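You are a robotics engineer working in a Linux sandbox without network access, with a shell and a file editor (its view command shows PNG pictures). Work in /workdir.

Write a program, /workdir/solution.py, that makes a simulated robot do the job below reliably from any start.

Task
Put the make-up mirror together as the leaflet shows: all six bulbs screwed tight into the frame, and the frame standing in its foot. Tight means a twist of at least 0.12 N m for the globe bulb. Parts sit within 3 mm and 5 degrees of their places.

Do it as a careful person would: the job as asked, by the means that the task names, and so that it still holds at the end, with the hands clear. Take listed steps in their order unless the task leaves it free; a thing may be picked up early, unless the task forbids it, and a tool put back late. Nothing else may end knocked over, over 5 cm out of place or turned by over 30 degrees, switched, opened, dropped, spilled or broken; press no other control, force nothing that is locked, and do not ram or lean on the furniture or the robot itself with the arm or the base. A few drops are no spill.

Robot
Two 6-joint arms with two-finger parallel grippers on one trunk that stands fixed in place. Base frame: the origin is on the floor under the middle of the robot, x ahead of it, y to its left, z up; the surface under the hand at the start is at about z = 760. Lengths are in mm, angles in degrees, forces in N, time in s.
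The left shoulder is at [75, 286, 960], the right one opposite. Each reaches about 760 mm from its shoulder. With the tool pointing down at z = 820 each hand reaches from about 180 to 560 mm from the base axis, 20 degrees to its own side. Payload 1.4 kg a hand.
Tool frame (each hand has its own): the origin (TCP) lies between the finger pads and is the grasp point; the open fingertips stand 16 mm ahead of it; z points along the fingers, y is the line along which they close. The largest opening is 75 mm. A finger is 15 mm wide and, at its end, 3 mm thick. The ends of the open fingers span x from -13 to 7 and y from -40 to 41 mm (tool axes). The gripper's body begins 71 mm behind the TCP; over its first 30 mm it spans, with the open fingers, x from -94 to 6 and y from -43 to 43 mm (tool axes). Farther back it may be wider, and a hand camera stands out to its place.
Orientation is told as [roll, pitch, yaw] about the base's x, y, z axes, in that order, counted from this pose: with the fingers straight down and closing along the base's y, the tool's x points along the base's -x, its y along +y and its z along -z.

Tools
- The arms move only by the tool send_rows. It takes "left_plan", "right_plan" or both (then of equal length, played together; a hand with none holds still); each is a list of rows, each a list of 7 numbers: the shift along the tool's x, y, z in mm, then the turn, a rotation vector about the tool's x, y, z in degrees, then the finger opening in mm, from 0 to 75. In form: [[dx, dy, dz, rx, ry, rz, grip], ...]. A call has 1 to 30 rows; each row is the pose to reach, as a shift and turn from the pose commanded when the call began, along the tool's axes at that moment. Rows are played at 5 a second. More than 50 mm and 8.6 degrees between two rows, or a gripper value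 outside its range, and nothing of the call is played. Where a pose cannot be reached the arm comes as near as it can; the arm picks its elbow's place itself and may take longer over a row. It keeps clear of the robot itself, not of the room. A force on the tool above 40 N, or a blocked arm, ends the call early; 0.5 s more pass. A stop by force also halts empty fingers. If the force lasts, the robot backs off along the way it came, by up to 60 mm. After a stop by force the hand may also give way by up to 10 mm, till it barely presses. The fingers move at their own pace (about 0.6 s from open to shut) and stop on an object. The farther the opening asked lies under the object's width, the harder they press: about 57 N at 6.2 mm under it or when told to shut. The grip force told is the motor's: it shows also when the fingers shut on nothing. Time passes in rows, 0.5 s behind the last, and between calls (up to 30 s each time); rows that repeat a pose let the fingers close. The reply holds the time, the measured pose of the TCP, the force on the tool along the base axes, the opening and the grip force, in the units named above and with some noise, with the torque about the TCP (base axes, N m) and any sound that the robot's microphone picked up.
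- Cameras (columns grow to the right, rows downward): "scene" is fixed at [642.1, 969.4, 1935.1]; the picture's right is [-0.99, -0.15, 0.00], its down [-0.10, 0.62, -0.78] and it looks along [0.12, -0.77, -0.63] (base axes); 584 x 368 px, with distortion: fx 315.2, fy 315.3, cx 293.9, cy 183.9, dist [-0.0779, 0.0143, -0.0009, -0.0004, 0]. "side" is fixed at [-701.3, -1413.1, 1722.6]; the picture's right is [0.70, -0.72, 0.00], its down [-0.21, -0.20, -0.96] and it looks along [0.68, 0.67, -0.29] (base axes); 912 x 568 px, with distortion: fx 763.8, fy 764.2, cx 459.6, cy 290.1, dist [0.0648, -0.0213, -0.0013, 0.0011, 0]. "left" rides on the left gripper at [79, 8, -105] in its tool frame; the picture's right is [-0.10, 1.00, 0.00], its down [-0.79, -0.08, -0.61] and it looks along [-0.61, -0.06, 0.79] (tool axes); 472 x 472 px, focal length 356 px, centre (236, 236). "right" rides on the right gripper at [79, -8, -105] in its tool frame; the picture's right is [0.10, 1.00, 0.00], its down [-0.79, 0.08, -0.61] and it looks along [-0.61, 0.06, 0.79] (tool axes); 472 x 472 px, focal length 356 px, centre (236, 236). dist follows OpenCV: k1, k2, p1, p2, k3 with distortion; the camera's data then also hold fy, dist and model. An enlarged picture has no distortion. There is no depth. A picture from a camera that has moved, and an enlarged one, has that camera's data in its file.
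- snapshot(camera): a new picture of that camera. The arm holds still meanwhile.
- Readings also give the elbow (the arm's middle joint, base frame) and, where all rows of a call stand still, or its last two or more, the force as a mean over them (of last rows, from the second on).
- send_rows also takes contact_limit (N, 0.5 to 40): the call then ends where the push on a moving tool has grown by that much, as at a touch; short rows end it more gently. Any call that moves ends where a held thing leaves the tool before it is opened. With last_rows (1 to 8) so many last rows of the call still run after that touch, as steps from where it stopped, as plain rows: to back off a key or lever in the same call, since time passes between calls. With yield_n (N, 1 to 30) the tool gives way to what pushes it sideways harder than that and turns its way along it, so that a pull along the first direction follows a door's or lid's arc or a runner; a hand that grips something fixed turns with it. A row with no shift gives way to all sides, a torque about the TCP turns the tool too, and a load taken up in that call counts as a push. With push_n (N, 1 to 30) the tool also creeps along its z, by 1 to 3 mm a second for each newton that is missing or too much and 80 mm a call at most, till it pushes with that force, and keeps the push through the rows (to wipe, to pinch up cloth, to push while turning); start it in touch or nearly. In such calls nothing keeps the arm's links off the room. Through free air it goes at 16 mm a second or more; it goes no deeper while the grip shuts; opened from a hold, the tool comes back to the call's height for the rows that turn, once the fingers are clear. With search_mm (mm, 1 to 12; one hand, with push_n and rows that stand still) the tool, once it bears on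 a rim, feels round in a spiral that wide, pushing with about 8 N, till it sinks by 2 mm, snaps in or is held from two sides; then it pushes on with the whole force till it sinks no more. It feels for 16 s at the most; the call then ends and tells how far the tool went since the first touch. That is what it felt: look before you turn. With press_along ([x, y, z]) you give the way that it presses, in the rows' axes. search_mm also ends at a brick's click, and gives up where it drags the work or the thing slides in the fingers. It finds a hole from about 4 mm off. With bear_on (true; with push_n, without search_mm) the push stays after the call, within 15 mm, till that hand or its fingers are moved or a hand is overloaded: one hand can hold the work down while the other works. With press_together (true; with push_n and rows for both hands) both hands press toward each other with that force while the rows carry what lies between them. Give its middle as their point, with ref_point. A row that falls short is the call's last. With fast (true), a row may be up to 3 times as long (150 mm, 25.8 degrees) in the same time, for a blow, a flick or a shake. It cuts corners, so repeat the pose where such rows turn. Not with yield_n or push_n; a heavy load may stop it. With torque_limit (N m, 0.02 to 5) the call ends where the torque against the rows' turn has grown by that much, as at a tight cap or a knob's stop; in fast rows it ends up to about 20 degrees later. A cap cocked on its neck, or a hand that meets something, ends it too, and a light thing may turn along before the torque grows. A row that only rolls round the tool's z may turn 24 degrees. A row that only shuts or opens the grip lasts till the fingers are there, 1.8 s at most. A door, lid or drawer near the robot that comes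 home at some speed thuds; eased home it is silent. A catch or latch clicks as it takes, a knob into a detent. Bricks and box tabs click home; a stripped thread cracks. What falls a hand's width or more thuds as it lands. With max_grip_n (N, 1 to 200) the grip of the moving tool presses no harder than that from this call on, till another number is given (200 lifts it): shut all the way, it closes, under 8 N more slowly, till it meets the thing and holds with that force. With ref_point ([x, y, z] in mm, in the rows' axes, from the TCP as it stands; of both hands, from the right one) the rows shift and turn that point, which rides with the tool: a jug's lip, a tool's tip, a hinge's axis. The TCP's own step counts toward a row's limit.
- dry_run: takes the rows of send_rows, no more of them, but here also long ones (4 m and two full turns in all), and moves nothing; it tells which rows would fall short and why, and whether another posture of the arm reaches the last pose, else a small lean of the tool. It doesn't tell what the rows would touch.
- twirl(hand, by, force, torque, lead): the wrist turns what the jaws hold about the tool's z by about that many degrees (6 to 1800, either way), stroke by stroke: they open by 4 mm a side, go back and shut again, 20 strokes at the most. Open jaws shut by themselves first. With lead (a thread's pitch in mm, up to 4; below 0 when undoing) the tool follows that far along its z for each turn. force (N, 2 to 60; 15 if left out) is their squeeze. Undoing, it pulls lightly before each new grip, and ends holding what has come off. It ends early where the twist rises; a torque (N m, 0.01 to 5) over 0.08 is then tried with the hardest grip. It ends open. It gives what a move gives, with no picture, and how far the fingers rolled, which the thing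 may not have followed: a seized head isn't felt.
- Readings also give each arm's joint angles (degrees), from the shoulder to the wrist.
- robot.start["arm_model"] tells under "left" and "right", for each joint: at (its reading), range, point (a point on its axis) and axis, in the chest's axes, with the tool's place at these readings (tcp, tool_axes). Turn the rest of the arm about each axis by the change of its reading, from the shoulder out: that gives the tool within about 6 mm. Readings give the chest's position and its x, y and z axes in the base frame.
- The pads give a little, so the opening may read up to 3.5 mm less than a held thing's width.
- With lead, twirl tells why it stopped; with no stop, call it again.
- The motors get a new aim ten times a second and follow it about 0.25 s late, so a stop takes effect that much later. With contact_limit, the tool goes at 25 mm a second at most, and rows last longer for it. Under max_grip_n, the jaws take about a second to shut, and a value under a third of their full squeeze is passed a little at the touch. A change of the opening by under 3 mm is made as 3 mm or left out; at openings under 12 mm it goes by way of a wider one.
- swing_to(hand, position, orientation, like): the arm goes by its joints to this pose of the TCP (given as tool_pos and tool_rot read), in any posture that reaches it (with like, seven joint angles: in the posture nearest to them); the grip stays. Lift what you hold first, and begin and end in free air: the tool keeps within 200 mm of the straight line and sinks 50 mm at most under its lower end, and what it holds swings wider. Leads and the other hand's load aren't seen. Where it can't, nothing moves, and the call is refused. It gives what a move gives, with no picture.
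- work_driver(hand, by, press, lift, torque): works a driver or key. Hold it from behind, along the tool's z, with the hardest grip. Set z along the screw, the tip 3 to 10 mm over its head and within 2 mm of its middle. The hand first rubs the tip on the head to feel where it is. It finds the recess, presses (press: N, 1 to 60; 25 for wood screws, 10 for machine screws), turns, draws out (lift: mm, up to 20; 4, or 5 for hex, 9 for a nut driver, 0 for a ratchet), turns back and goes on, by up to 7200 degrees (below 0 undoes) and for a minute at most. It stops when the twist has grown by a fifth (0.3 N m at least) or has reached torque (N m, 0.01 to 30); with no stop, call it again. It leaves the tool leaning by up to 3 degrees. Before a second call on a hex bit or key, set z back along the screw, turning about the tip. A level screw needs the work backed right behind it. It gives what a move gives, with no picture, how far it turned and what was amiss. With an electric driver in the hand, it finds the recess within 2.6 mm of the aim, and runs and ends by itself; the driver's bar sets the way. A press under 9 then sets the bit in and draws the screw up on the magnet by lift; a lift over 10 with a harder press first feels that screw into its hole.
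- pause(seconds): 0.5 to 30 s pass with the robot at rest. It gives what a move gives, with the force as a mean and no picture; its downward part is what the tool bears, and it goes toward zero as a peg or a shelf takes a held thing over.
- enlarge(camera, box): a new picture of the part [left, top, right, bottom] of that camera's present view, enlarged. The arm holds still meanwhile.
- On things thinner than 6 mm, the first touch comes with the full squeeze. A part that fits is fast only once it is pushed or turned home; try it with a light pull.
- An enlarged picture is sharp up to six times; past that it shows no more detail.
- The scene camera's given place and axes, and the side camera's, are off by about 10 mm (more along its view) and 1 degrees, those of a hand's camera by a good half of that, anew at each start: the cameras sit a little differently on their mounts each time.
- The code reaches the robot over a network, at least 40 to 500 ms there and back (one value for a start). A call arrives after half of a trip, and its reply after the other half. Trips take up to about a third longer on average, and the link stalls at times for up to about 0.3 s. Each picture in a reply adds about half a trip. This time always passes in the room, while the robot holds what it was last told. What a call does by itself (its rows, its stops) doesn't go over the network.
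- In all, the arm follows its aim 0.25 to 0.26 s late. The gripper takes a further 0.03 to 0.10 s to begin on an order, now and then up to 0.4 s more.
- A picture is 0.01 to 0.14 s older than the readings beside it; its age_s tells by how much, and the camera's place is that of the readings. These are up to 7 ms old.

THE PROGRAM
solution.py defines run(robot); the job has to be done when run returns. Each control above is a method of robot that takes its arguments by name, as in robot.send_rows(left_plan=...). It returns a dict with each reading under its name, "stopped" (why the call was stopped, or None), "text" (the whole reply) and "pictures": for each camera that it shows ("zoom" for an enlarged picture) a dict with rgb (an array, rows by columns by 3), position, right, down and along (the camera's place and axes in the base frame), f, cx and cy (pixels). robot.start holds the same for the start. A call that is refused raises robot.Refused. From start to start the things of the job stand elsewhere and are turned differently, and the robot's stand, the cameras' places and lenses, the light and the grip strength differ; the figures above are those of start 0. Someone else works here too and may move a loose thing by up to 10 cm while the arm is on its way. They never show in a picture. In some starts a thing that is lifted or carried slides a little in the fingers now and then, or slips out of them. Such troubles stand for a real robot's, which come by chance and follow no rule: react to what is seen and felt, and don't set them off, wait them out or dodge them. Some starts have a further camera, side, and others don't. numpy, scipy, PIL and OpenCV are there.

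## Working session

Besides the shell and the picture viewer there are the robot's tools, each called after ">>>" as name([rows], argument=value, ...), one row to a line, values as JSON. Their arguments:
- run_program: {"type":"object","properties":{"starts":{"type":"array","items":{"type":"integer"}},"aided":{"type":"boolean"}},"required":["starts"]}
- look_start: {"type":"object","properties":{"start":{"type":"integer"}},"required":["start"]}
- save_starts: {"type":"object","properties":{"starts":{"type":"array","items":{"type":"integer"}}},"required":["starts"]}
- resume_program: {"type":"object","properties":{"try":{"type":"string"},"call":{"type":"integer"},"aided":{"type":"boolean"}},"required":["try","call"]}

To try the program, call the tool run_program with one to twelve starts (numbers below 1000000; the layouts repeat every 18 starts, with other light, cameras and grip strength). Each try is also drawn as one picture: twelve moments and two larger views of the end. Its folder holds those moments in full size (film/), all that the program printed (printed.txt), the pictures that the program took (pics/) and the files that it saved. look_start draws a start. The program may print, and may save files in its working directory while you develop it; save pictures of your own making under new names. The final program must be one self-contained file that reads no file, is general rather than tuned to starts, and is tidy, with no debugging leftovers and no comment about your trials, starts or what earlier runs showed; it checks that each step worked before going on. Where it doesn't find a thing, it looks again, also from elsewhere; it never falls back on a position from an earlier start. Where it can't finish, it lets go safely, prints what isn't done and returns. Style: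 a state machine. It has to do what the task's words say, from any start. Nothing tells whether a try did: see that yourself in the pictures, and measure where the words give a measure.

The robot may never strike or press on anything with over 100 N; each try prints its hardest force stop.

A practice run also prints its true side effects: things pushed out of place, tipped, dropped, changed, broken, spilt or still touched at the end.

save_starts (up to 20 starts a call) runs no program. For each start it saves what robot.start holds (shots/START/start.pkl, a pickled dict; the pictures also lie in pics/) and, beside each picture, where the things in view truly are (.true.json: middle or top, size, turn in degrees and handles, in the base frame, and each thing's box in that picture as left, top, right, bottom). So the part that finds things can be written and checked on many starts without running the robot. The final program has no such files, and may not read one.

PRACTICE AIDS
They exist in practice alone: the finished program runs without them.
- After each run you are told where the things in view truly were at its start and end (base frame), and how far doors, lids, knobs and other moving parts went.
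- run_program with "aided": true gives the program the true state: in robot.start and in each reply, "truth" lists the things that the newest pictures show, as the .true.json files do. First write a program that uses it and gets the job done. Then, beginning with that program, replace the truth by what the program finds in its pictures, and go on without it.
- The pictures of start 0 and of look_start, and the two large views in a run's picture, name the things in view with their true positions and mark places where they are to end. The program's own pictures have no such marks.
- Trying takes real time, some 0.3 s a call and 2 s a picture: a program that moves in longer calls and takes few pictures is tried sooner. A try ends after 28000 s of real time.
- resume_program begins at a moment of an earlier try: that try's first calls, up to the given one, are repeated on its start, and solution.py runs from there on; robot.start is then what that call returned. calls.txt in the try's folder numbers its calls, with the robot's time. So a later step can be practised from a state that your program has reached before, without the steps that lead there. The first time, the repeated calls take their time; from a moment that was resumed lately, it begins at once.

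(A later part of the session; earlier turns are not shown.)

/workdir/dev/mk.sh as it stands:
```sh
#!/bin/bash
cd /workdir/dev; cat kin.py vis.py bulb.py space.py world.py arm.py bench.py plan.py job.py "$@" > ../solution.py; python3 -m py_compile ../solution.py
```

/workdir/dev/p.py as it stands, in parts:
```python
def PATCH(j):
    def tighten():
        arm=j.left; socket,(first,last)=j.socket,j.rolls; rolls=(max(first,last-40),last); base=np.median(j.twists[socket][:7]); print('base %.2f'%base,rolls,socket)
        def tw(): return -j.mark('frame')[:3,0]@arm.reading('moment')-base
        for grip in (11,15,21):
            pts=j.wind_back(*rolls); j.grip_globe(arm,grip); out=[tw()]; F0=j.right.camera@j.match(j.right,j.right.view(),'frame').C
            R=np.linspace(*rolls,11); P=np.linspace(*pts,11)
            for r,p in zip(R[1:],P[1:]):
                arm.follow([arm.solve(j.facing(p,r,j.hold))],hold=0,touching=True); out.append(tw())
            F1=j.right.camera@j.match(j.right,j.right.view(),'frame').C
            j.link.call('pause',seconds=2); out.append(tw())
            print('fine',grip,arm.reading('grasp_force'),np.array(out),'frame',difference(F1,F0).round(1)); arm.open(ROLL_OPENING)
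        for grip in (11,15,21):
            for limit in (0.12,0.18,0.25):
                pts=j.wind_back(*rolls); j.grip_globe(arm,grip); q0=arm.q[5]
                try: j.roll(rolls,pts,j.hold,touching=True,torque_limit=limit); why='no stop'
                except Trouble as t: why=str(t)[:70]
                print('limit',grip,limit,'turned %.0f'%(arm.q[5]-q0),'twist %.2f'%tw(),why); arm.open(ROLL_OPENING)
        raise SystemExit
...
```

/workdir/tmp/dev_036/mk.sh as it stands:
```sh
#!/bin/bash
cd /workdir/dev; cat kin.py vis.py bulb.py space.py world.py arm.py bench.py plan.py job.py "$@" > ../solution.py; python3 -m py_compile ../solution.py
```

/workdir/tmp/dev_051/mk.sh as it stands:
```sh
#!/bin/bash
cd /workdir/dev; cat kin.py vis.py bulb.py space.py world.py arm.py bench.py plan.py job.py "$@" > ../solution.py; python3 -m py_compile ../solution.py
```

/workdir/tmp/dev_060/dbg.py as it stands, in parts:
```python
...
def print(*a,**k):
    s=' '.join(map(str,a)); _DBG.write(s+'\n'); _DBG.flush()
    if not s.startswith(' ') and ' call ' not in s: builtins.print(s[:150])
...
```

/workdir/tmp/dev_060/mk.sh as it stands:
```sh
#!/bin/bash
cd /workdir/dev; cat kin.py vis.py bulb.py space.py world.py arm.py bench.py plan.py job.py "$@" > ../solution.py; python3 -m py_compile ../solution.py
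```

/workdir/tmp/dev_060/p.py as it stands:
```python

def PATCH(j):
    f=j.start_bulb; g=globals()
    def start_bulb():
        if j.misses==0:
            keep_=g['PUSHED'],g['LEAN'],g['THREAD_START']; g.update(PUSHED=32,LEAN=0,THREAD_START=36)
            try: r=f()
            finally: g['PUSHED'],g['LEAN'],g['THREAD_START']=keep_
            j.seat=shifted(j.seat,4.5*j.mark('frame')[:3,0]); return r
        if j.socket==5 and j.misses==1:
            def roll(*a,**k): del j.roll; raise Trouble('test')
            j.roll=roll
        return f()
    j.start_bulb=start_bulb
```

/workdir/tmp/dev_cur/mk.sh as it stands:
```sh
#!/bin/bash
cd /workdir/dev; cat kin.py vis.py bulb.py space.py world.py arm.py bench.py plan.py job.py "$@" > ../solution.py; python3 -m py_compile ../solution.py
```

```bash
cd /workdir/dev && ./res.sh 60_123 1050 && sed -i 's/^    def tighten():/    def tighten():/' p.py && ./mk.sh dbg.py st.py p.py dbg2.py
```

```text
(no output)
```

>>> resume_program(try="060_start123", call=1050)

```text
start 123: the program ran to its end; ended at 6194 s after 2805 calls; force stops 0; side effects: none; picture: runs/061_start123/film.png
truly, at the start (base frame, mm): pink mirror frame middle [515.0, -258.0, 818.0], turned 180.0 degrees; globe bulb middle [413.0, 79.0, 783.0], turned 107.0 degrees; globe bulb middle [421.0, -21.0, 783.0], turned 65.0 degrees; globe bulb middle [481.0, 140.0, 800.0], turned -171.0 degrees; globe bulb middle [484.0, -53.0, 785.0], turned 53.0 degrees; globe bulb middle [421.0, 334.0, 786.0], turned 88.0 degrees; globe bulb middle [431.0, 196.0, 786.0], turned -11.0 degrees; mirror kit board middle [515.0, -20.0, 782.0], turned -90.0 degrees; pink mirror foot middle [575.0, -20.0, 785.0], turned -90.0 degrees
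truly, at the end (base frame, mm): pink mirror frame middle [570.0, -22.0, 904.0], turned -91.0 degrees; globe bulb middle [544.0, -89.0, 856.0], turned -89.0 degrees; globe bulb middle [553.0, 129.0, 800.0], turned -127.0 degrees; globe bulb middle [539.0, -89.0, 996.0], turned -88.0 degrees; globe bulb middle [541.0, -89.0, 926.0], turned -89.0 degrees; globe bulb middle [560.0, 202.0, 800.0], turned 32.0 degrees; globe bulb middle [545.0, 47.0, 856.0], turned -91.0 degrees; mirror kit board middle [517.0, -21.0, 782.0], turned -90.0 degrees; pink mirror foot middle [581.0, -22.0, 785.0], turned -91.0 degrees; mirror kit leaflet middle [743.0, -20.0, 893.0], turned -90.0 degrees; lipstick cap middle [913.0, -23.0, 814.0], turned 176.0 degrees
ked; the
tighten: send_rows was refused: row 1 steps farther than a row can; nothing moved
base 0.16 (-25, 15) 0
fine 11 8.1 [-0.21  0.07  0.13 -0.01  0.17  0.2   0.18  0.02  0.14  0.16  0.04  0.1 ] frame [ 2.   1.7 -0.1  5.  -4.6  0.4]
fine 15 10.0 [-0.16  0.21  0.1   0.1   0.22  0.18  0.18  0.15  0.22 -0.06  0.04  0.1 ] frame [ 2.   2.7 -0.2  6.8 -4.6  0.7]
fine 21 17.0 [-0.24  0.17  0.2   0.29  0.31  0.42  0.32  0.39  0.35  0.23  0.12  0.19] frame [ 2.5  1.8 -0.   5.3 -5.7  0.8]
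limit 11 0.12 turned -2 twist -0.35 stopped in row 3 (left hand): the torque grew by the amount asked; the
tighten: send_rows was refused: row 1 steps farther than a row can; nothing moved
base 0.16 (-25, 15) 0
fine 11 8.9 [-0.19  0.09  0.15  0.16  0.16  0.28  0.29  0.1   0.19  0.15  0.05  0.1 ] frame [ 2.1  2.2 -0.   5.8 -4.6  0.9]
fine 15 9.0 [-0.23  0.1   0.15  0.21  0.28  0.17  0.27  0.1   0.14  0.1   0.03  0.08] frame [ 2.3  2.1 -0.   5.7 -5.2  0.8]
fine 21 19.0 [-0.2   0.15  0.19  0.33  0.34  0.47  0.41  0.36  0.34  0.27  0.15  0.15] frame [ 2.6  2.5 -0.1  6.8 -6.3  0.8]
limit 11 0.12 turned -2 twist -0.40 stopped in row 3 (left hand): the torque grew by the amount asked; the
tighten: send_rows was refused: row 1 steps farther than a row can; nothing moved
base 0.16 (-25, 15) 0
fine 11 9.6 [-0.21  0.14  0.13  0.1   0.23  0.26  0.2   0.17  0.16  0.09  0.11  0.14] frame [ 2.1  2.4 -0.2  7.2 -4.9  1.1]
fine 15 9.4 [-0.19  0.08  0.1   0.14  0.25  0.17  0.07  0.21  0.16  0.07  0.06  0.12] frame [ 2.2  2.4 -0.1  5.9 -5.6  0.8]
fine 21 17.8 [-0.26  0.1   0.19  0.23  0.43  0.34  0.35  0.5   0.35  0.33  0.22  0.2 ] frame [ 2.8  1.  -0.1  2.6 -6.4  0.4]
limit 11 0.12 turned -3 twist -0.24 stopped in row 3 (left hand): the torque grew by the amount asked; the
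tighten: send_rows was refused: row 1 steps farther than a row can; nothing moved
base 0.16 (-25, 15) 0
fine 11 10.6 [-0.18  0.08  0.15  0.16  0.32  0.17  0.12  0.24  0.18  0.21  0.07  0.14] frame [ 2.3  2.  -0.1  5.1 -5.4  0.6]
fine 15 11.0 [-0.15  0.1   0.1   0.19  0.29  0.26  0.28  0.19  0.09  0.01  0.19  0.11] frame [ 2.2  0.7 -0.1  1.9 -5.2  1. ]
fine 21 18.3 [-0.18  0.12  0.22  0.21  0.38  0.37  0.39  0.36  0.32  0.29  0.27  0.21] frame [ 2.5  2.2 -0.1  5.4 -6.2  0.8]
limit 11 0.12 turned -1 twist -0.32 stopped in row 2 (left hand): the torque grew by the amount asked; the
tighten: send_rows was refused: row 1 steps farther than a row can; nothing moved
Not done: 3 bulbs are not screwed tight, and the mirror is unchecked.
```

```bash
cd /workdir/dev && grep -ci "crack\|strip" ../runs/061_start123/dbg.txt; ./mk.sh && cp ../solution.py ../tmp/solution_final1.py && grep -n "open(\|pickle\|dbg\|truth\|import " ../solution.py | grep -v "arm.open\|left.open\|def open" ; grep -n "#" ../solution.py | grep -v "^[0-9]*:# ---" | sed 's/.*# /# /' | tr '\n' ' ' | cut -c1-3000; md5sum ../solution.py
```

```text
0
9:import heapq
10:from copy import copy
11:from functools import cached_property, lru_cache
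12:from itertools import cycle, product
14:import cv2
15:import numpy as np
16:from scipy.ndimage import map_coordinates
17:from scipy.spatial.distance import cdist
18:from scipy.spatial.transform import Rotation
# tool axes (columns) with the fingers straight down # how far each joint swings the hand # what shows of the frame when it stands in its foot # joints, shoulder turn and shift, tool turn and shift # degrees by which a moving joint trails its aim # a move this long takes up half of that # the robot keeps its arms this far apart # the opening last commanded # what the hand holds, and its pose in the tool's axes # the tool's pose in the camera's axes # joint readings that the robot would not go to # the joint angles last commanded, and those meant # the way in which each joint was last driven # the frame on its back, its tongue to the left # the frame in the foot's axes # how far a thing's turn and shift are open when it lies flat # what the robot keeps its own hands out of # poses of the bulbs that lie about # poses at which bulbs have been laid down # the sockets that hold a bulb # whether the frame stands in its foot # the frame's rests # a faint outline counts only close to its place # where a globe sits between the fingers # degrees between the fingers and the axis of a bulb that is screwed # globes that rest on the tray's holes # the point of the frame about which it rocks # the fingers slip on the globe before the foot lifts # N m over the twist of a bulb that turns freely # degrees # how far a globe's middle is out of the socket's mouth # the globe's aim at the thread's start, and how far that tips the frame back # a view of a small part of the frame tells little of how it is turned # the pose, in the left tool's axes, of the bulb that is screwed # how far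 its globe seems to shift, by that arm's errors, for each degree of roll # a grasp that fails is not tried again # keeps most of the frame in the picture # the mouth holds the cap # the tip is on the rim: it is set in anew # the tool in the frame's axes # the right column first, each from the bottom up # the last two where a picture gives a fit nothing to go by # what the next state works on # the frame's poses since it left its rests # the tool's pose at which the held bulb may have caught 
859c2c2425a420fe8cde7c3828f83c3b  ../solution.py
```

>>> run_program(starts=[216,221,223,224,229,230,232,233,227,225])

```text
start 216: the program ran to its end; ended at 2413 s after 1335 calls; force stops 0; side effects: none; picture: runs/062_start216/film.png
truly, at the start (base frame, mm): pink mirror frame middle [415.0, -308.0, 818.0], turned 180.0 degrees; globe bulb middle [417.0, 321.0, 782.0], turned 10.0 degrees; globe bulb middle [315.0, 122.0, 783.0], turned -58.0 degrees; globe bulb middle [320.0, 279.0, 785.0], turned 38.0 degrees; globe bulb middle [499.0, 134.0, 783.0], turned 52.0 degrees; globe bulb middle [381.0, -57.0, 786.0], turned 96.0 degrees; globe bulb middle [317.0, -59.0, 786.0], turned -93.0 degrees; mirror kit board middle [415.0, -70.0, 782.0], turned -90.0 degrees; pink mirror foot middle [475.0, -70.0, 785.0], turned -90.0 degrees; mirror kit leaflet middle [643.0, -70.0, 893.0], turned -90.0 degrees
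truly, at the end (base frame, mm): pink mirror frame middle [464.0, -69.0, 904.0], turned -90.0 degrees; globe bulb middle [436.0, -1.0, 926.0], turned -89.0 degrees; globe bulb middle [438.0, -137.0, 856.0], turned -90.0 degrees; globe bulb middle [435.0, -137.0, 926.0], turned -90.0 degrees; globe bulb middle [438.0, -1.0, 856.0], turned 103.0 degrees; globe bulb middle [433.0, -1.0, 996.0], turned -89.0 degrees; globe bulb middle [433.0, -137.0, 996.0], turned -94.0 degrees; pink mirror foot middle [475.0, -70.0, 785.0], turned -90.0 degrees; mirror kit board middle [415.0, -70.0, 782.0], turned -90.0 degrees
move_bulb: stopped in row 5 (left hand): the held thing left the tool; the commanded pose is now the measured one
recover: the bulb is not to be seen between the fingers
The mirror stands in its foot, with all six bulbs tight.

start 221: the program ran to its end; ended at 2352 s after 1352 calls; force stops 0; side effects: none; picture: runs/062_start221/film.png
truly, at the start (base frame, mm): pink mirror frame middle [465.0, -358.0, 818.0], turned 180.0 degrees; globe bulb middle [413.0, 266.0, 783.0], turned 155.0 degrees; globe bulb middle [351.0, 146.0, 783.0], turned -58.0 degrees; globe bulb middle [401.0, -138.0, 785.0], turned -38.0 degrees; globe bulb middle [399.0, -39.0, 786.0], turned -114.0 degrees; globe bulb middle [353.0, 41.0, 786.0], turned 78.0 degrees; globe bulb middle [545.0, 75.0, 783.0], turned -74.0 degrees; mirror kit board middle [465.0, -120.0, 782.0], turned -90.0 degrees; pink mirror foot middle [525.0, -120.0, 785.0], turned -90.0 degrees; mirror kit leaflet middle [693.0, -120.0, 893.0], turned -90.0 degrees
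truly, at the end (base frame, mm): pink mirror frame middle [515.0, -120.0, 904.0], turned -89.0 degrees; globe bulb middle [488.0, -53.0, 856.0], turned 68.0 degrees; globe bulb middle [490.0, -189.0, 856.0], turned -90.0 degrees; globe bulb middle [483.0, -53.0, 996.0], turned -90.0 degrees; globe bulb middle [485.0, -189.0, 996.0], turned -90.0 degrees; globe bulb middle [487.0, -189.0, 926.0], turned -87.0 degrees; globe bulb middle [485.0, -53.0, 926.0], turned -89.0 degrees; mirror kit board middle [465.0, -120.0, 782.0], turned -90.0 degrees; pink mirror foot middle [526.0, -120.0, 785.0], turned -89.0 degrees
The mirror stands in its foot, with all six bulbs tight.

start 223: the program ran to its end; ended at 2547 s after 1414 calls; force stops 0; side effects: none; picture: runs/062_start223/film.png
truly, at the start (base frame, mm): pink mirror frame middle [415.0, -208.0, 818.0], turned 180.0 degrees; globe bulb middle [323.0, 241.0, 783.0], turned -63.0 degrees; globe bulb middle [310.0, 90.0, 783.0], turned -162.0 degrees; globe bulb middle [311.0, 336.0, 786.0], turned 112.0 degrees; globe bulb middle [495.0, 402.0, 786.0], turned -141.0 degrees; globe bulb middle [385.0, 403.0, 786.0], turned 118.0 degrees; globe bulb middle [384.0, 2.0, 786.0], turned -60.0 degrees; mirror kit board middle [415.0, 30.0, 782.0], turned -90.0 degrees; pink mirror foot middle [475.0, 30.0, 785.0], turned -90.0 degrees; mirror kit leaflet middle [643.0, 30.0, 893.0], turned -90.0 degrees
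truly, at the end (base frame, mm): pink mirror frame middle [462.0, 29.0, 904.0], turned -90.0 degrees; globe bulb middle [437.0, -39.0, 856.0], turned -90.0 degrees; globe bulb middle [436.0, 97.0, 856.0], turned -85.0 degrees; globe bulb middle [431.0, 97.0, 996.0], turned 91.0 degrees; globe bulb middle [434.0, -39.0, 926.0], turned -89.0 degrees; globe bulb middle [432.0, -39.0, 996.0], turned -91.0 degrees; globe bulb middle [433.0, 97.0, 926.0], turned 87.0 degrees; mirror kit board middle [415.0, 30.0, 782.0], turned -90.0 degrees
start_bulb: the bulb has slid in the fingers
fetch: the bulb is not where it should be
The mirror stands in its foot, with all six bulbs tight.

start 224: the program ran to its end; ended at 2643 s after 1537 calls; force stops 0; side effects: none; picture: runs/062_start224/film.png
truly, at the start (base frame, mm): pink mirror frame middle [415.0, -308.0, 818.0], turned 180.0 degrees; globe bulb middle [282.0, 199.0, 780.0], turned -170.0 degrees; globe bulb middle [363.0, 37.0, 783.0], turned -8.0 degrees; globe bulb middle [355.0, -28.0, 786.0], turned 176.0 degrees; globe bulb middle [328.0, 128.0, 785.0], turned 9.0 degrees; globe bulb middle [459.0, 319.0, 786.0], turned 29.0 degrees; globe bulb middle [293.0, -99.0, 785.0], turned -60.0 degrees; mirror kit board middle [415.0, -70.0, 782.0], turned -90.0 degrees; pink mirror foot middle [475.0, -70.0, 785.0], turned -90.0 degrees; mirror kit leaflet middle [643.0, -70.0, 893.0], turned -90.0 degrees
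truly, at the end (base frame, mm): pink mirror frame middle [463.0, -69.0, 904.0], turned -90.0 degrees; globe bulb middle [432.0, -137.0, 996.0], turned -89.0 degrees; globe bulb middle [437.0, -137.0, 856.0], turned -88.0 degrees; globe bulb middle [435.0, -137.0, 926.0], turned -91.0 degrees; globe bulb middle [435.0, -1.0, 926.0], turned -90.0 degrees; globe bulb middle [437.0, -1.0, 856.0], turned -79.0 degrees; globe bulb middle [432.0, -1.0, 996.0], turned -91.0 degrees; pink mirror foot middle [474.0, -69.0, 785.0], turned -90.0 degrees; mirror kit board middle [415.0, -70.0, 782.0], turned -90.0 degrees
move_bulb: the bulb is not where it should be
fetch: the bulb has slid in the fingers
start_bulb: the left hand cannot reach [ 421. -135. 1003.]
The mirror stands in its foot, with all six bulbs tight.

start 229: the program ran to its end; ended at 2516 s after 1486 calls; force stops 0; side effects: none; picture: runs/062_start229/film.png
truly, at the start (base frame, mm): pink mirror frame middle [515.0, -208.0, 818.0], turned 180.0 degrees; globe bulb middle [504.0, 7.0, 783.0], turned 37.0 degrees; globe bulb middle [482.0, 380.0, 783.0], turned 2.0 degrees; globe bulb middle [393.0, 88.0, 786.0], turned 93.0 degrees; globe bulb middle [430.0, 285.0, 786.0], turned -16.0 degrees; globe bulb middle [427.0, 194.0, 783.0], turned -76.0 degrees; globe bulb middle [482.0, 87.0, 785.0], turned 64.0 degrees; mirror kit board middle [515.0, 30.0, 782.0], turned -90.0 degrees; pink mirror foot middle [575.0, 30.0, 785.0], turned -90.0 degrees
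truly, at the end (base frame, mm): pink mirror frame middle [564.0, 31.0, 904.0], turned -89.0 degrees; globe bulb middle [534.0, -38.0, 996.0], turned -84.0 degrees; globe bulb middle [536.0, 98.0, 856.0], turned -87.0 degrees; globe bulb middle [534.0, 98.0, 926.0], turned -87.0 degrees; globe bulb middle [531.0, 98.0, 996.0], turned -90.0 degrees; globe bulb middle [537.0, -38.0, 926.0], turned -88.0 degrees; globe bulb middle [539.0, -38.0, 856.0], turned -87.0 degrees
take_frame: the frame has slid in the fingers
The mirror stands in its foot, with all six bulbs tight.

start 230: the program ran to its end; ended at 2576 s after 1528 calls; force stops 0; side effects: none; picture: runs/062_start230/film.png
truly, at the start (base frame, mm): pink mirror frame middle [515.0, -208.0, 818.0], turned 180.0 degrees; globe bulb middle [502.0, 63.0, 783.0], turned 27.0 degrees; globe bulb middle [408.0, 159.0, 783.0], turned -13.0 degrees; globe bulb middle [417.0, 303.0, 786.0], turned -81.0 degrees; globe bulb middle [507.0, 379.0, 783.0], turned 58.0 degrees; globe bulb middle [405.0, -20.0, 786.0], turned -90.0 degrees; globe bulb middle [481.0, 140.0, 786.0], turned 106.0 degrees
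truly, at the end (base frame, mm): pink mirror frame middle [562.0, 30.0, 904.0], turned -89.0 degrees; globe bulb middle [532.0, 98.0, 926.0], turned -87.0 degrees; globe bulb middle [537.0, -38.0, 856.0], turned -87.0 degrees; globe bulb middle [532.0, -38.0, 996.0], turned -92.0 degrees; globe bulb middle [534.0, 98.0, 856.0], turned -92.0 degrees; globe bulb middle [529.0, 98.0, 996.0], turned 65.0 degrees; globe bulb middle [535.0, -38.0, 926.0], turned -85.0 degrees
move_bulb: the globe does not come well between the fingers
The mirror stands in its foot, with all six bulbs tight.

start 232: the program ran to its end; ended at 2507 s after 1377 calls; force stops 0; side effects: none; picture: runs/062_start232/film.png
truly, at the start (base frame, mm): pink mirror frame middle [465.0, -308.0, 818.0], turned 180.0 degrees; globe bulb middle [469.0, 313.0, 783.0], turned 117.0 degrees; globe bulb middle [565.0, 258.0, 783.0], turned 27.0 degrees; globe bulb middle [374.0, 97.0, 784.0], turned 51.0 degrees; globe bulb middle [420.0, 42.0, 788.0], turned -115.0 degrees; globe bulb middle [377.0, 223.0, 786.0], turned -52.0 degrees; globe bulb middle [408.0, -98.0, 786.0], turned -29.0 degrees; mirror kit board middle [465.0, -70.0, 782.0], turned -90.0 degrees; pink mirror foot middle [525.0, -70.0, 785.0], turned -90.0 degrees; mirror kit leaflet middle [693.0, -70.0, 893.0], turned -90.0 degrees
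truly, at the end (base frame, mm): pink mirror frame middle [514.0, -70.0, 904.0], turned -90.0 degrees; globe bulb middle [482.0, -138.0, 996.0], turned -89.0 degrees; globe bulb middle [488.0, -2.0, 856.0], turned 88.0 degrees; globe bulb middle [483.0, -2.0, 996.0], turned -90.0 degrees; globe bulb middle [486.0, -2.0, 926.0], turned -89.0 degrees; globe bulb middle [485.0, -138.0, 926.0], turned -89.0 degrees; globe bulb middle [487.0, -138.0, 856.0], turned -86.0 degrees
The mirror stands in its foot, with all six bulbs tight.

start 233: the program ran to its end; ended at 2912 s after 1742 calls; force stops 0; side effects: none; picture: runs/062_start233/film.png
truly, at the start (base frame, mm): pink mirror frame middle [365.0, -158.0, 818.0], turned 180.0 degrees; globe bulb middle [336.0, 422.0, 783.0], turned -9.0 degrees; globe bulb middle [462.0, 253.0, 783.0], turned -16.0 degrees; globe bulb middle [275.0, 104.0, 785.0], turned -1.0 degrees; globe bulb middle [258.0, 38.0, 786.0], turned -25.0 degrees; globe bulb middle [327.0, 48.0, 785.0], turned 4.0 degrees; globe bulb middle [333.0, 104.0, 785.0], turned 0.0 degrees; mirror kit board middle [365.0, 80.0, 782.0], turned -90.0 degrees; pink mirror foot middle [425.0, 80.0, 785.0], turned -90.0 degrees; mirror kit leaflet middle [593.0, 80.0, 893.0], turned -90.0 degrees
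truly, at the end (base frame, mm): pink mirror frame middle [409.0, 81.0, 904.0], turned -87.0 degrees; globe bulb middle [387.0, 12.0, 856.0], turned -86.0 degrees; globe bulb middle [381.0, 12.0, 996.0], turned -87.0 degrees; globe bulb middle [380.0, 148.0, 856.0], turned 91.0 degrees; globe bulb middle [378.0, 148.0, 926.0], turned 85.0 degrees; globe bulb middle [384.0, 12.0, 926.0], turned -84.0 degrees; globe bulb middle [375.0, 147.0, 996.0], turned -85.0 degrees; mirror kit board middle [365.0, 80.0, 782.0], turned -90.0 degrees; pink mirror foot middle [420.0, 81.0, 785.0], turned -87.0 degrees; mirror kit leaflet middle [593.0, 80.0, 893.0], turned -90.0 degrees
fetch: a bulb is no longer where it lay
start_bulb: the bulb has slid in the fingers
try_bulb: the thread does not catch
The mirror stands in its foot, with all six bulbs tight.

start 227: the program ran to its end; ended at 2329 s after 1404 calls; force stops 0; side effects: none; picture: runs/062_start227/film.png
truly, at the start (base frame, mm): pink mirror frame middle [415.0, -208.0, 818.0], turned 180.0 degrees; globe bulb middle [525.0, 333.0, 783.0], turned 24.0 degrees; globe bulb middle [498.0, 395.0, 783.0], turned -99.0 degrees; globe bulb middle [409.0, 398.0, 785.0], turned -84.0 degrees; globe bulb middle [299.0, 353.0, 785.0], turned -98.0 degrees; globe bulb middle [331.0, 168.0, 785.0], turned 10.0 degrees; globe bulb middle [362.0, 72.0, 786.0], turned 133.0 degrees; mirror kit board middle [415.0, 30.0, 782.0], turned -90.0 degrees; pink mirror foot middle [475.0, 30.0, 785.0], turned -90.0 degrees; mirror kit leaflet middle [643.0, 30.0, 893.0], turned -90.0 degrees
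truly, at the end (base frame, mm): pink mirror frame middle [462.0, 29.0, 904.0], turned -90.0 degrees; globe bulb middle [430.0, 97.0, 996.0], turned -92.0 degrees; globe bulb middle [431.0, -39.0, 996.0], turned -89.0 degrees; globe bulb middle [434.0, -39.0, 926.0], turned -88.0 degrees; globe bulb middle [433.0, 97.0, 926.0], turned -84.0 degrees; globe bulb middle [435.0, 97.0, 856.0], turned -75.0 degrees; globe bulb middle [436.0, -39.0, 856.0], turned -89.0 degrees; mirror kit board middle [415.0, 30.0, 782.0], turned -90.0 degrees
The mirror stands in its foot, with all six bulbs tight.

start 225: the program ran to its end; ended at 2441 s after 1409 calls; force stops 0; side effects: none; picture: runs/062_start225/film.png
truly, at the start (base frame, mm): pink mirror frame middle [415.0, -258.0, 818.0], turned 180.0 degrees; globe bulb middle [491.0, 96.0, 783.0], turned 50.0 degrees; globe bulb middle [312.0, 133.0, 783.0], turned -84.0 degrees; globe bulb middle [466.0, 340.0, 786.0], turned -136.0 degrees; globe bulb middle [312.0, -26.0, 785.0], turned -61.0 degrees; globe bulb middle [326.0, 307.0, 783.0], turned 62.0 degrees; globe bulb middle [344.0, 71.0, 786.0], turned 170.0 degrees; mirror kit board middle [415.0, -20.0, 782.0], turned -90.0 degrees; pink mirror foot middle [475.0, -20.0, 785.0], turned -90.0 degrees; mirror kit leaflet middle [643.0, -20.0, 893.0], turned -90.0 degrees
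truly, at the end (base frame, mm): pink mirror frame middle [463.0, -20.0, 904.0], turned -89.0 degrees; globe bulb middle [430.0, 48.0, 996.0], turned -88.0 degrees; globe bulb middle [435.0, -88.0, 926.0], turned -89.0 degrees; globe bulb middle [438.0, -88.0, 856.0], turned -89.0 degrees; globe bulb middle [435.0, 48.0, 856.0], turned -89.0 degrees; globe bulb middle [433.0, -88.0, 996.0], turned 66.0 degrees; globe bulb middle [433.0, 48.0, 926.0], turned -89.0 degrees
fetch: the bulb has slid in the fingers
fetch: the bulb has slid in the fingers
The mirror stands in its foot, with all six bulbs tight.
```

```bash
cd /workdir && md5sum solution.py tmp/solution_final1.py && wc -l solution.py && ls runs | tail -15 && ls runs/062_start216 && grep -nE "open\(|np\.load|pickle|imread|imwrite|truth" solution.py
```

```text
859c2c2425a420fe8cde7c3828f83c3b  solution.py
859c2c2425a420fe8cde7c3828f83c3b  tmp/solution_final1.py
2113 solution.py
060_start114
060_start118
060_start123
060_start125
061_start123
062_start216
062_start221
062_start223
062_start224
062_start225
062_start227
062_start229
062_start230
062_start232
062_start233
calls.txt
film
film.png
pics
printed.txt
solution.py
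1009:    def open(self, opening):
1497:            arm.open(opening)
1541:        arm.open(BULB_OPENING)
1688:        self.left.open(ROLL_OPENING)
1914:        arm.open(40)
1984:                arm.open(ROLL_OPENING)
2052:                arm.open(max(arm.opening, BULB_OPENING))
2092:            arm.open(40)
```

View /workdir/runs/062_start216/film.png

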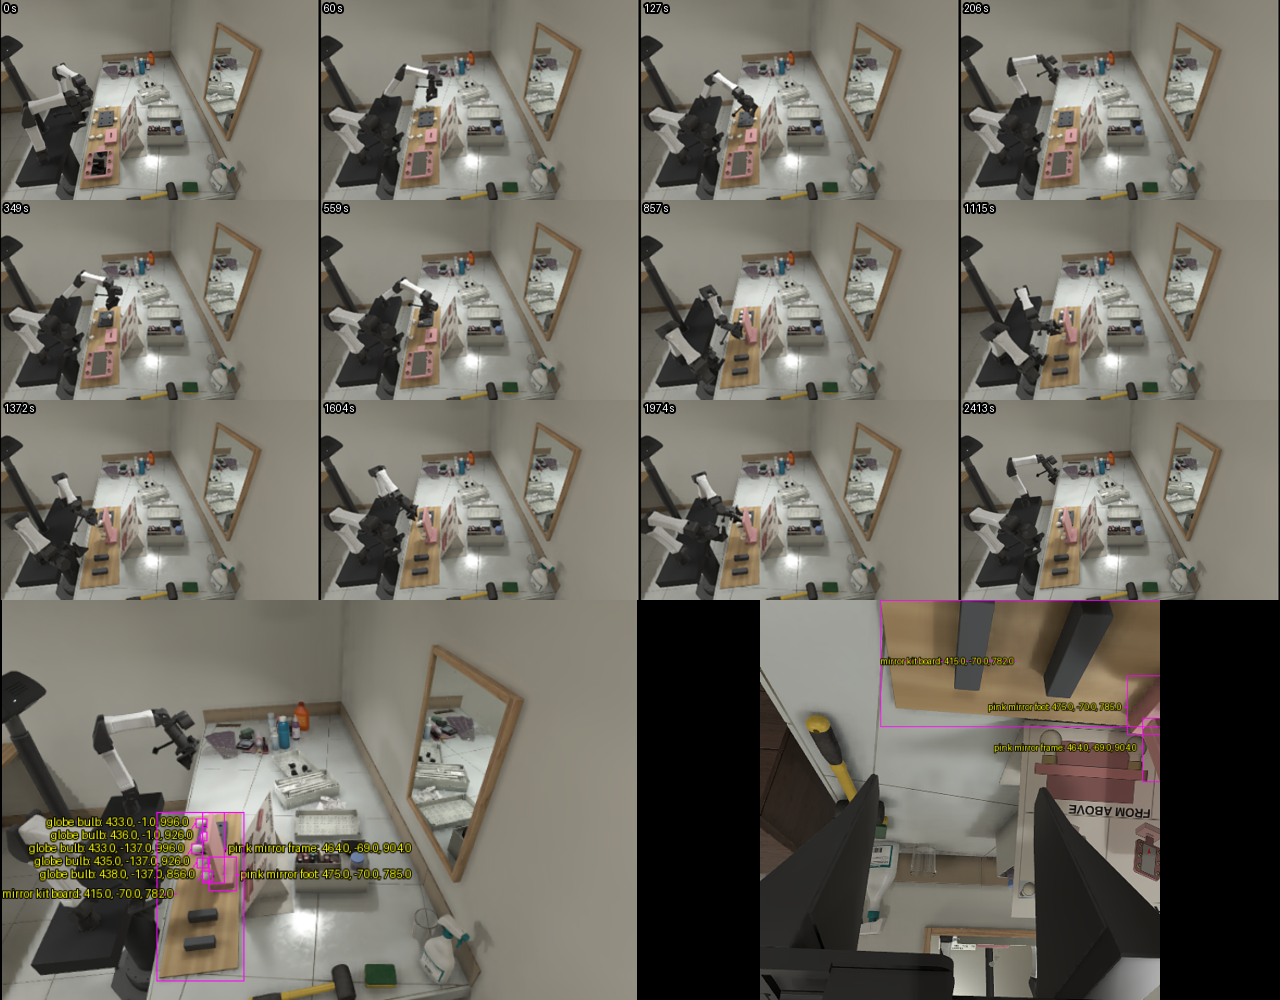

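View /workdir/runs/062_start233/film.png

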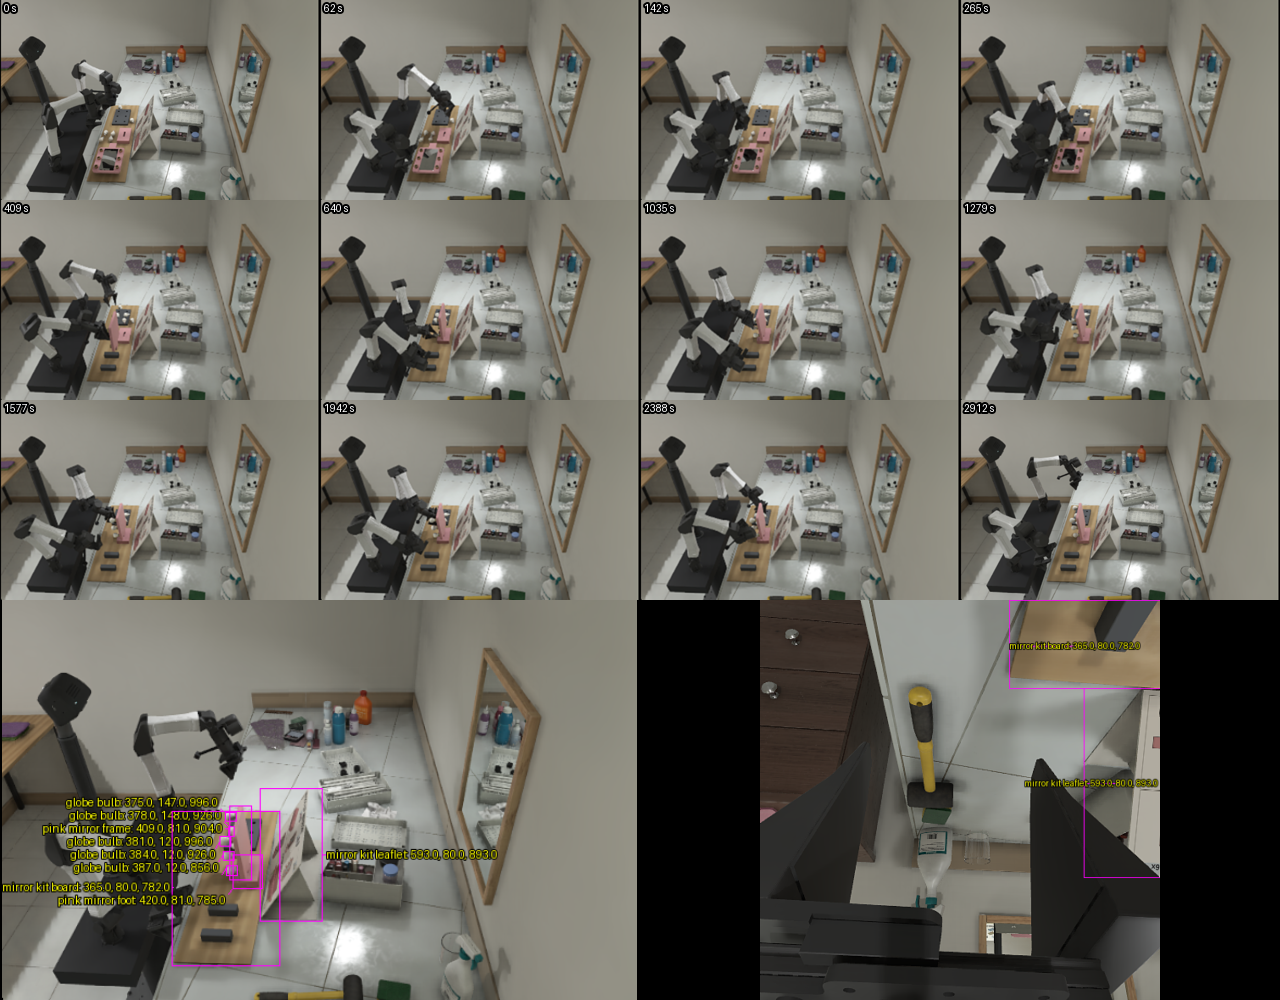

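```bash
cd /workdir && for d in runs/062_start*; do echo "=== $d"; cat $d/printed.txt; done
```

```text
=== runs/062_start216
move_bulb: stopped in row 5 (left hand): the held thing left the tool; the commanded pose is now the measured one
recover: the bulb is not to be seen between the fingers
The mirror stands in its foot, with all six bulbs tight.
=== runs/062_start221
The mirror stands in its foot, with all six bulbs tight.
=== runs/062_start223
start_bulb: the bulb has slid in the fingers
fetch: the bulb is not where it should be
The mirror stands in its foot, with all six bulbs tight.
=== runs/062_start224
move_bulb: the bulb is not where it should be
fetch: the bulb has slid in the fingers
start_bulb: the left hand cannot reach [ 421. -135. 1003.]
The mirror stands in its foot, with all six bulbs tight.
=== runs/062_start225
fetch: the bulb has slid in the fingers
fetch: the bulb has slid in the fingers
The mirror stands in its foot, with all six bulbs tight.
=== runs/062_start227
The mirror stands in its foot, with all six bulbs tight.
=== runs/062_start229
take_frame: the frame has slid in the fingers
The mirror stands in its foot, with all six bulbs tight.
=== runs/062_start230
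move_bulb: the globe does not come well between the fingers
The mirror stands in its foot, with all six bulbs tight.
=== runs/062_start232
The mirror stands in its foot, with all six bulbs tight.
=== runs/062_start233
fetch: a bulb is no longer where it lay
start_bulb: the bulb has slid in the fingers
try_bulb: the thread does not catch
The mirror stands in its foot, with all six bulbs tight.
```

```bash
cd /workdir && sed -n 1,60p solution.py && ls runs/062_start216/pics | tail -12 && ls runs/062_start233/pics | tail -8 && ls start0/pics && ls tmp | grep -i leaf
```

```text
"""Puts the make-up mirror together: the frame into its foot, then six bulbs into the frame.

The hand cameras find the parts by fitting their outlines, and a Kalman filter keeps track of them
and of the arms' errors. The bulbs are first laid out on their tray. The right hand stands the frame
in the foot. The left hand starts each bulb in its socket, tries it with a light pull, and turns it
stroke by stroke till it takes the twist, while the right camera watches from the side. The state
machine is the class Job. Lengths are in mm, angles in degrees.
"""
import heapq
from copy import copy
from functools import cached_property, lru_cache
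from itertools import cycle, product

import cv2
import numpy as np
from scipy.ndimage import map_coordinates
from scipy.spatial.distance import cdist
from scipy.spatial.transform import Rotation

X, Y, Z = np.eye(3)
DOWN = np.diag([-1.0, 1.0, -1.0])           # tool axes (columns) with the fingers straight down
SHOULDER = {'left': np.array([60.0, 300.0, 960.0]), 'right': np.array([60.0, -300.0, 960.0])}
JOINT_LOW = np.array([-148.0, -88.0, 2.0, -88.0, 2.0, -118.0])
JOINT_HIGH = np.array([173.0, 118.0, 159.0, 88.0, 178.0, 118.0])
JOINT_WEIGHT = np.array([1.0, 1.0, 0.8, 0.5, 0.4, 0.3])   # how far each joint swings the hand


def unit(v):
    v = np.asarray(v, float)
    return v / np.linalg.norm(v)


def rot(axis, degrees):
    return from_rotvec(unit(axis) * degrees)


def heading(azimuth, elevation):
    a, e = np.radians([azimuth, elevation])
    return np.array([np.cos(a) * np.cos(e), np.sin(a) * np.cos(e), np.sin(e)])


def bearing(v):
    """The azimuth and elevation of a direction."""
    return np.degrees([np.arctan2(v[1], v[0]), np.arctan2(v[2], np.hypot(v[0], v[1]))])


def tilted(azimuth, tilt):
    """The tool's axes with the fingers raised from straight down by tilt, toward the azimuth."""
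    return rot(Z, azimuth) @ rot(Y, -tilt) @ DOWN


def rotvec(R):
    return np.degrees(Rotation.from_matrix(R).as_rotvec())


def from_rotvec(v):
    return cv2.Rodrigues(np.radians(np.asarray(v, float)))[0]


def pose(R=None, p=None):
983_left.json
983_left.png
985_left.json
985_left.png
992_left.json
992_left.png
994_left.json
994_left.png
997_right.json
997_right.png
998_zoom.json
998_zoom.png
994_zoom.json
994_zoom.png
997_left.json
997_left.png
998_right.json
998_right.png
999_zoom.json
999_zoom.png
000_left.json
000_left.png
000_right.json
000_right.png
000_scene.json
000_scene.png
000_side.json
000_side.png
```

View /workdir/start0/pics/000_side.png

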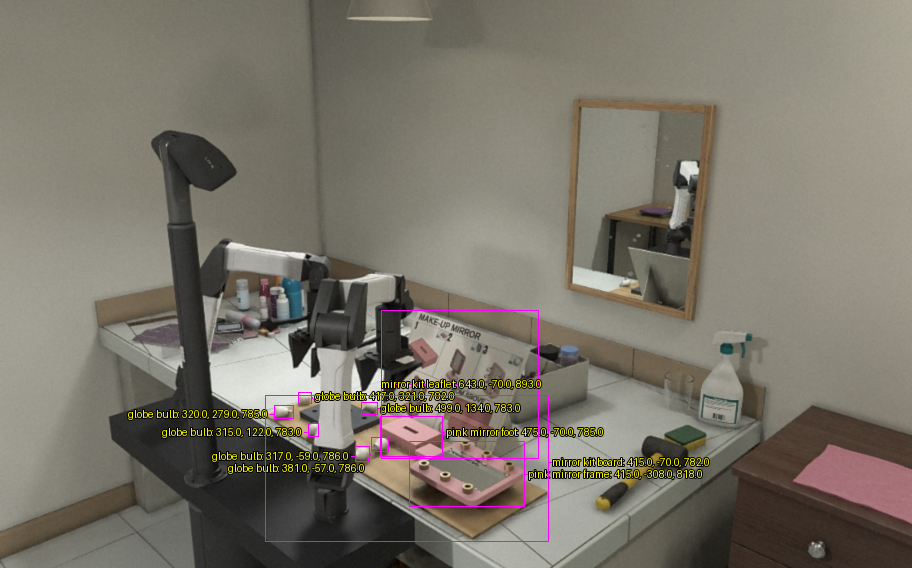

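```bash
cd /workdir && python3 - <<'E'
import glob,os,cv2,numpy as np
rows=[]
for s in (216,233):
    fs=sorted(glob.glob(f'runs/062_start{s}/pics/*.png'),key=lambda f:int(os.path.basename(f).split('_')[0]))
    print(s,len(fs),[os.path.basename(f) for f in fs[-8:]])
    ims=[]
    for f in fs[-4:]:
        im=cv2.resize(cv2.imread(f),(400,400)); cv2.putText(im,f'{s} '+os.path.basename(f),(5,18),0,0.55,(0,255,255),1); ims.append(im)
    rows.append(np.hstack(ims))
cv2.imwrite('tmp/final_check.png',np.vstack(rows))
E
ls runs/062_start216/film; ls shots | head -30; ls shots/0/pics 2>/dev/null
```

```text
216 495 ['1369_zoom.png', '1374_left.png', '1376_left.png', '1379_right.png', '1380_zoom.png', '1386_left.png', '1388_left.png', '1399_left.png']
233 679 ['1783_zoom.png', '1788_left.png', '1790_left.png', '1801_left.png', '1803_left.png', '1805_left.png', '1807_left.png', '1809_left.png']
00_0s.png
01_60s.png
02_127s.png
03_206s.png
04_349s.png
05_559s.png
06_857s.png
07_1115s.png
08_1372s.png
09_1604s.png
10_1974s.png
11_2413s.png
0
1
10
1007
11
12
13
14
15
16
17
2
20017
28
3
4
46
5
500003
53
6
64
7
71
8
9
000_left.json
000_left.png
000_left.true.json
000_right.json
000_right.png
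000_right.true.json
000_scene.json
000_scene.png
000_scene.true.json
000_side.json
000_side.png
000_side.true.json
```

View /workdir/tmp/final_check.png

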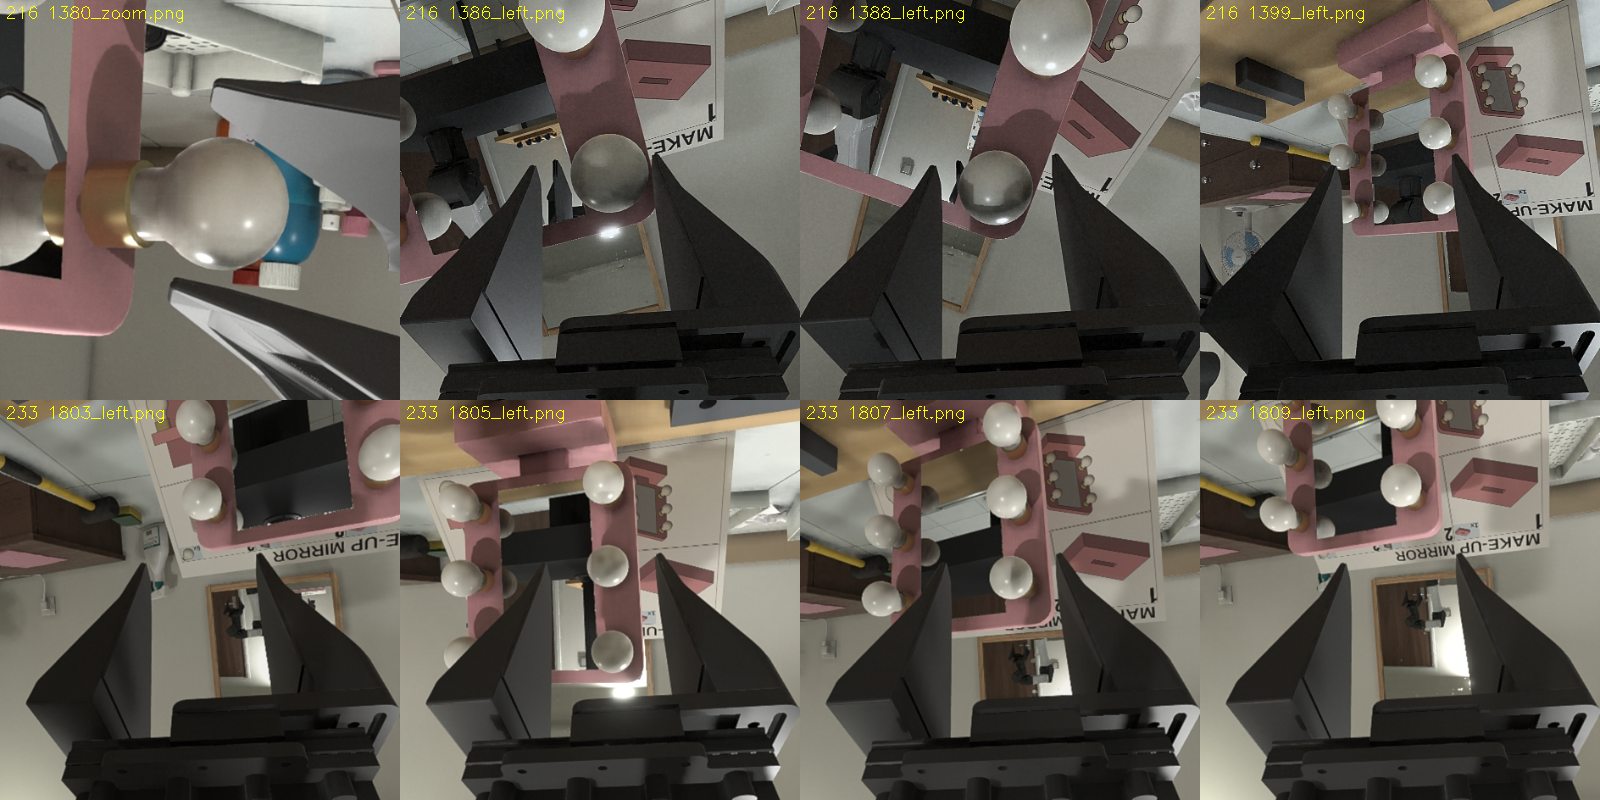

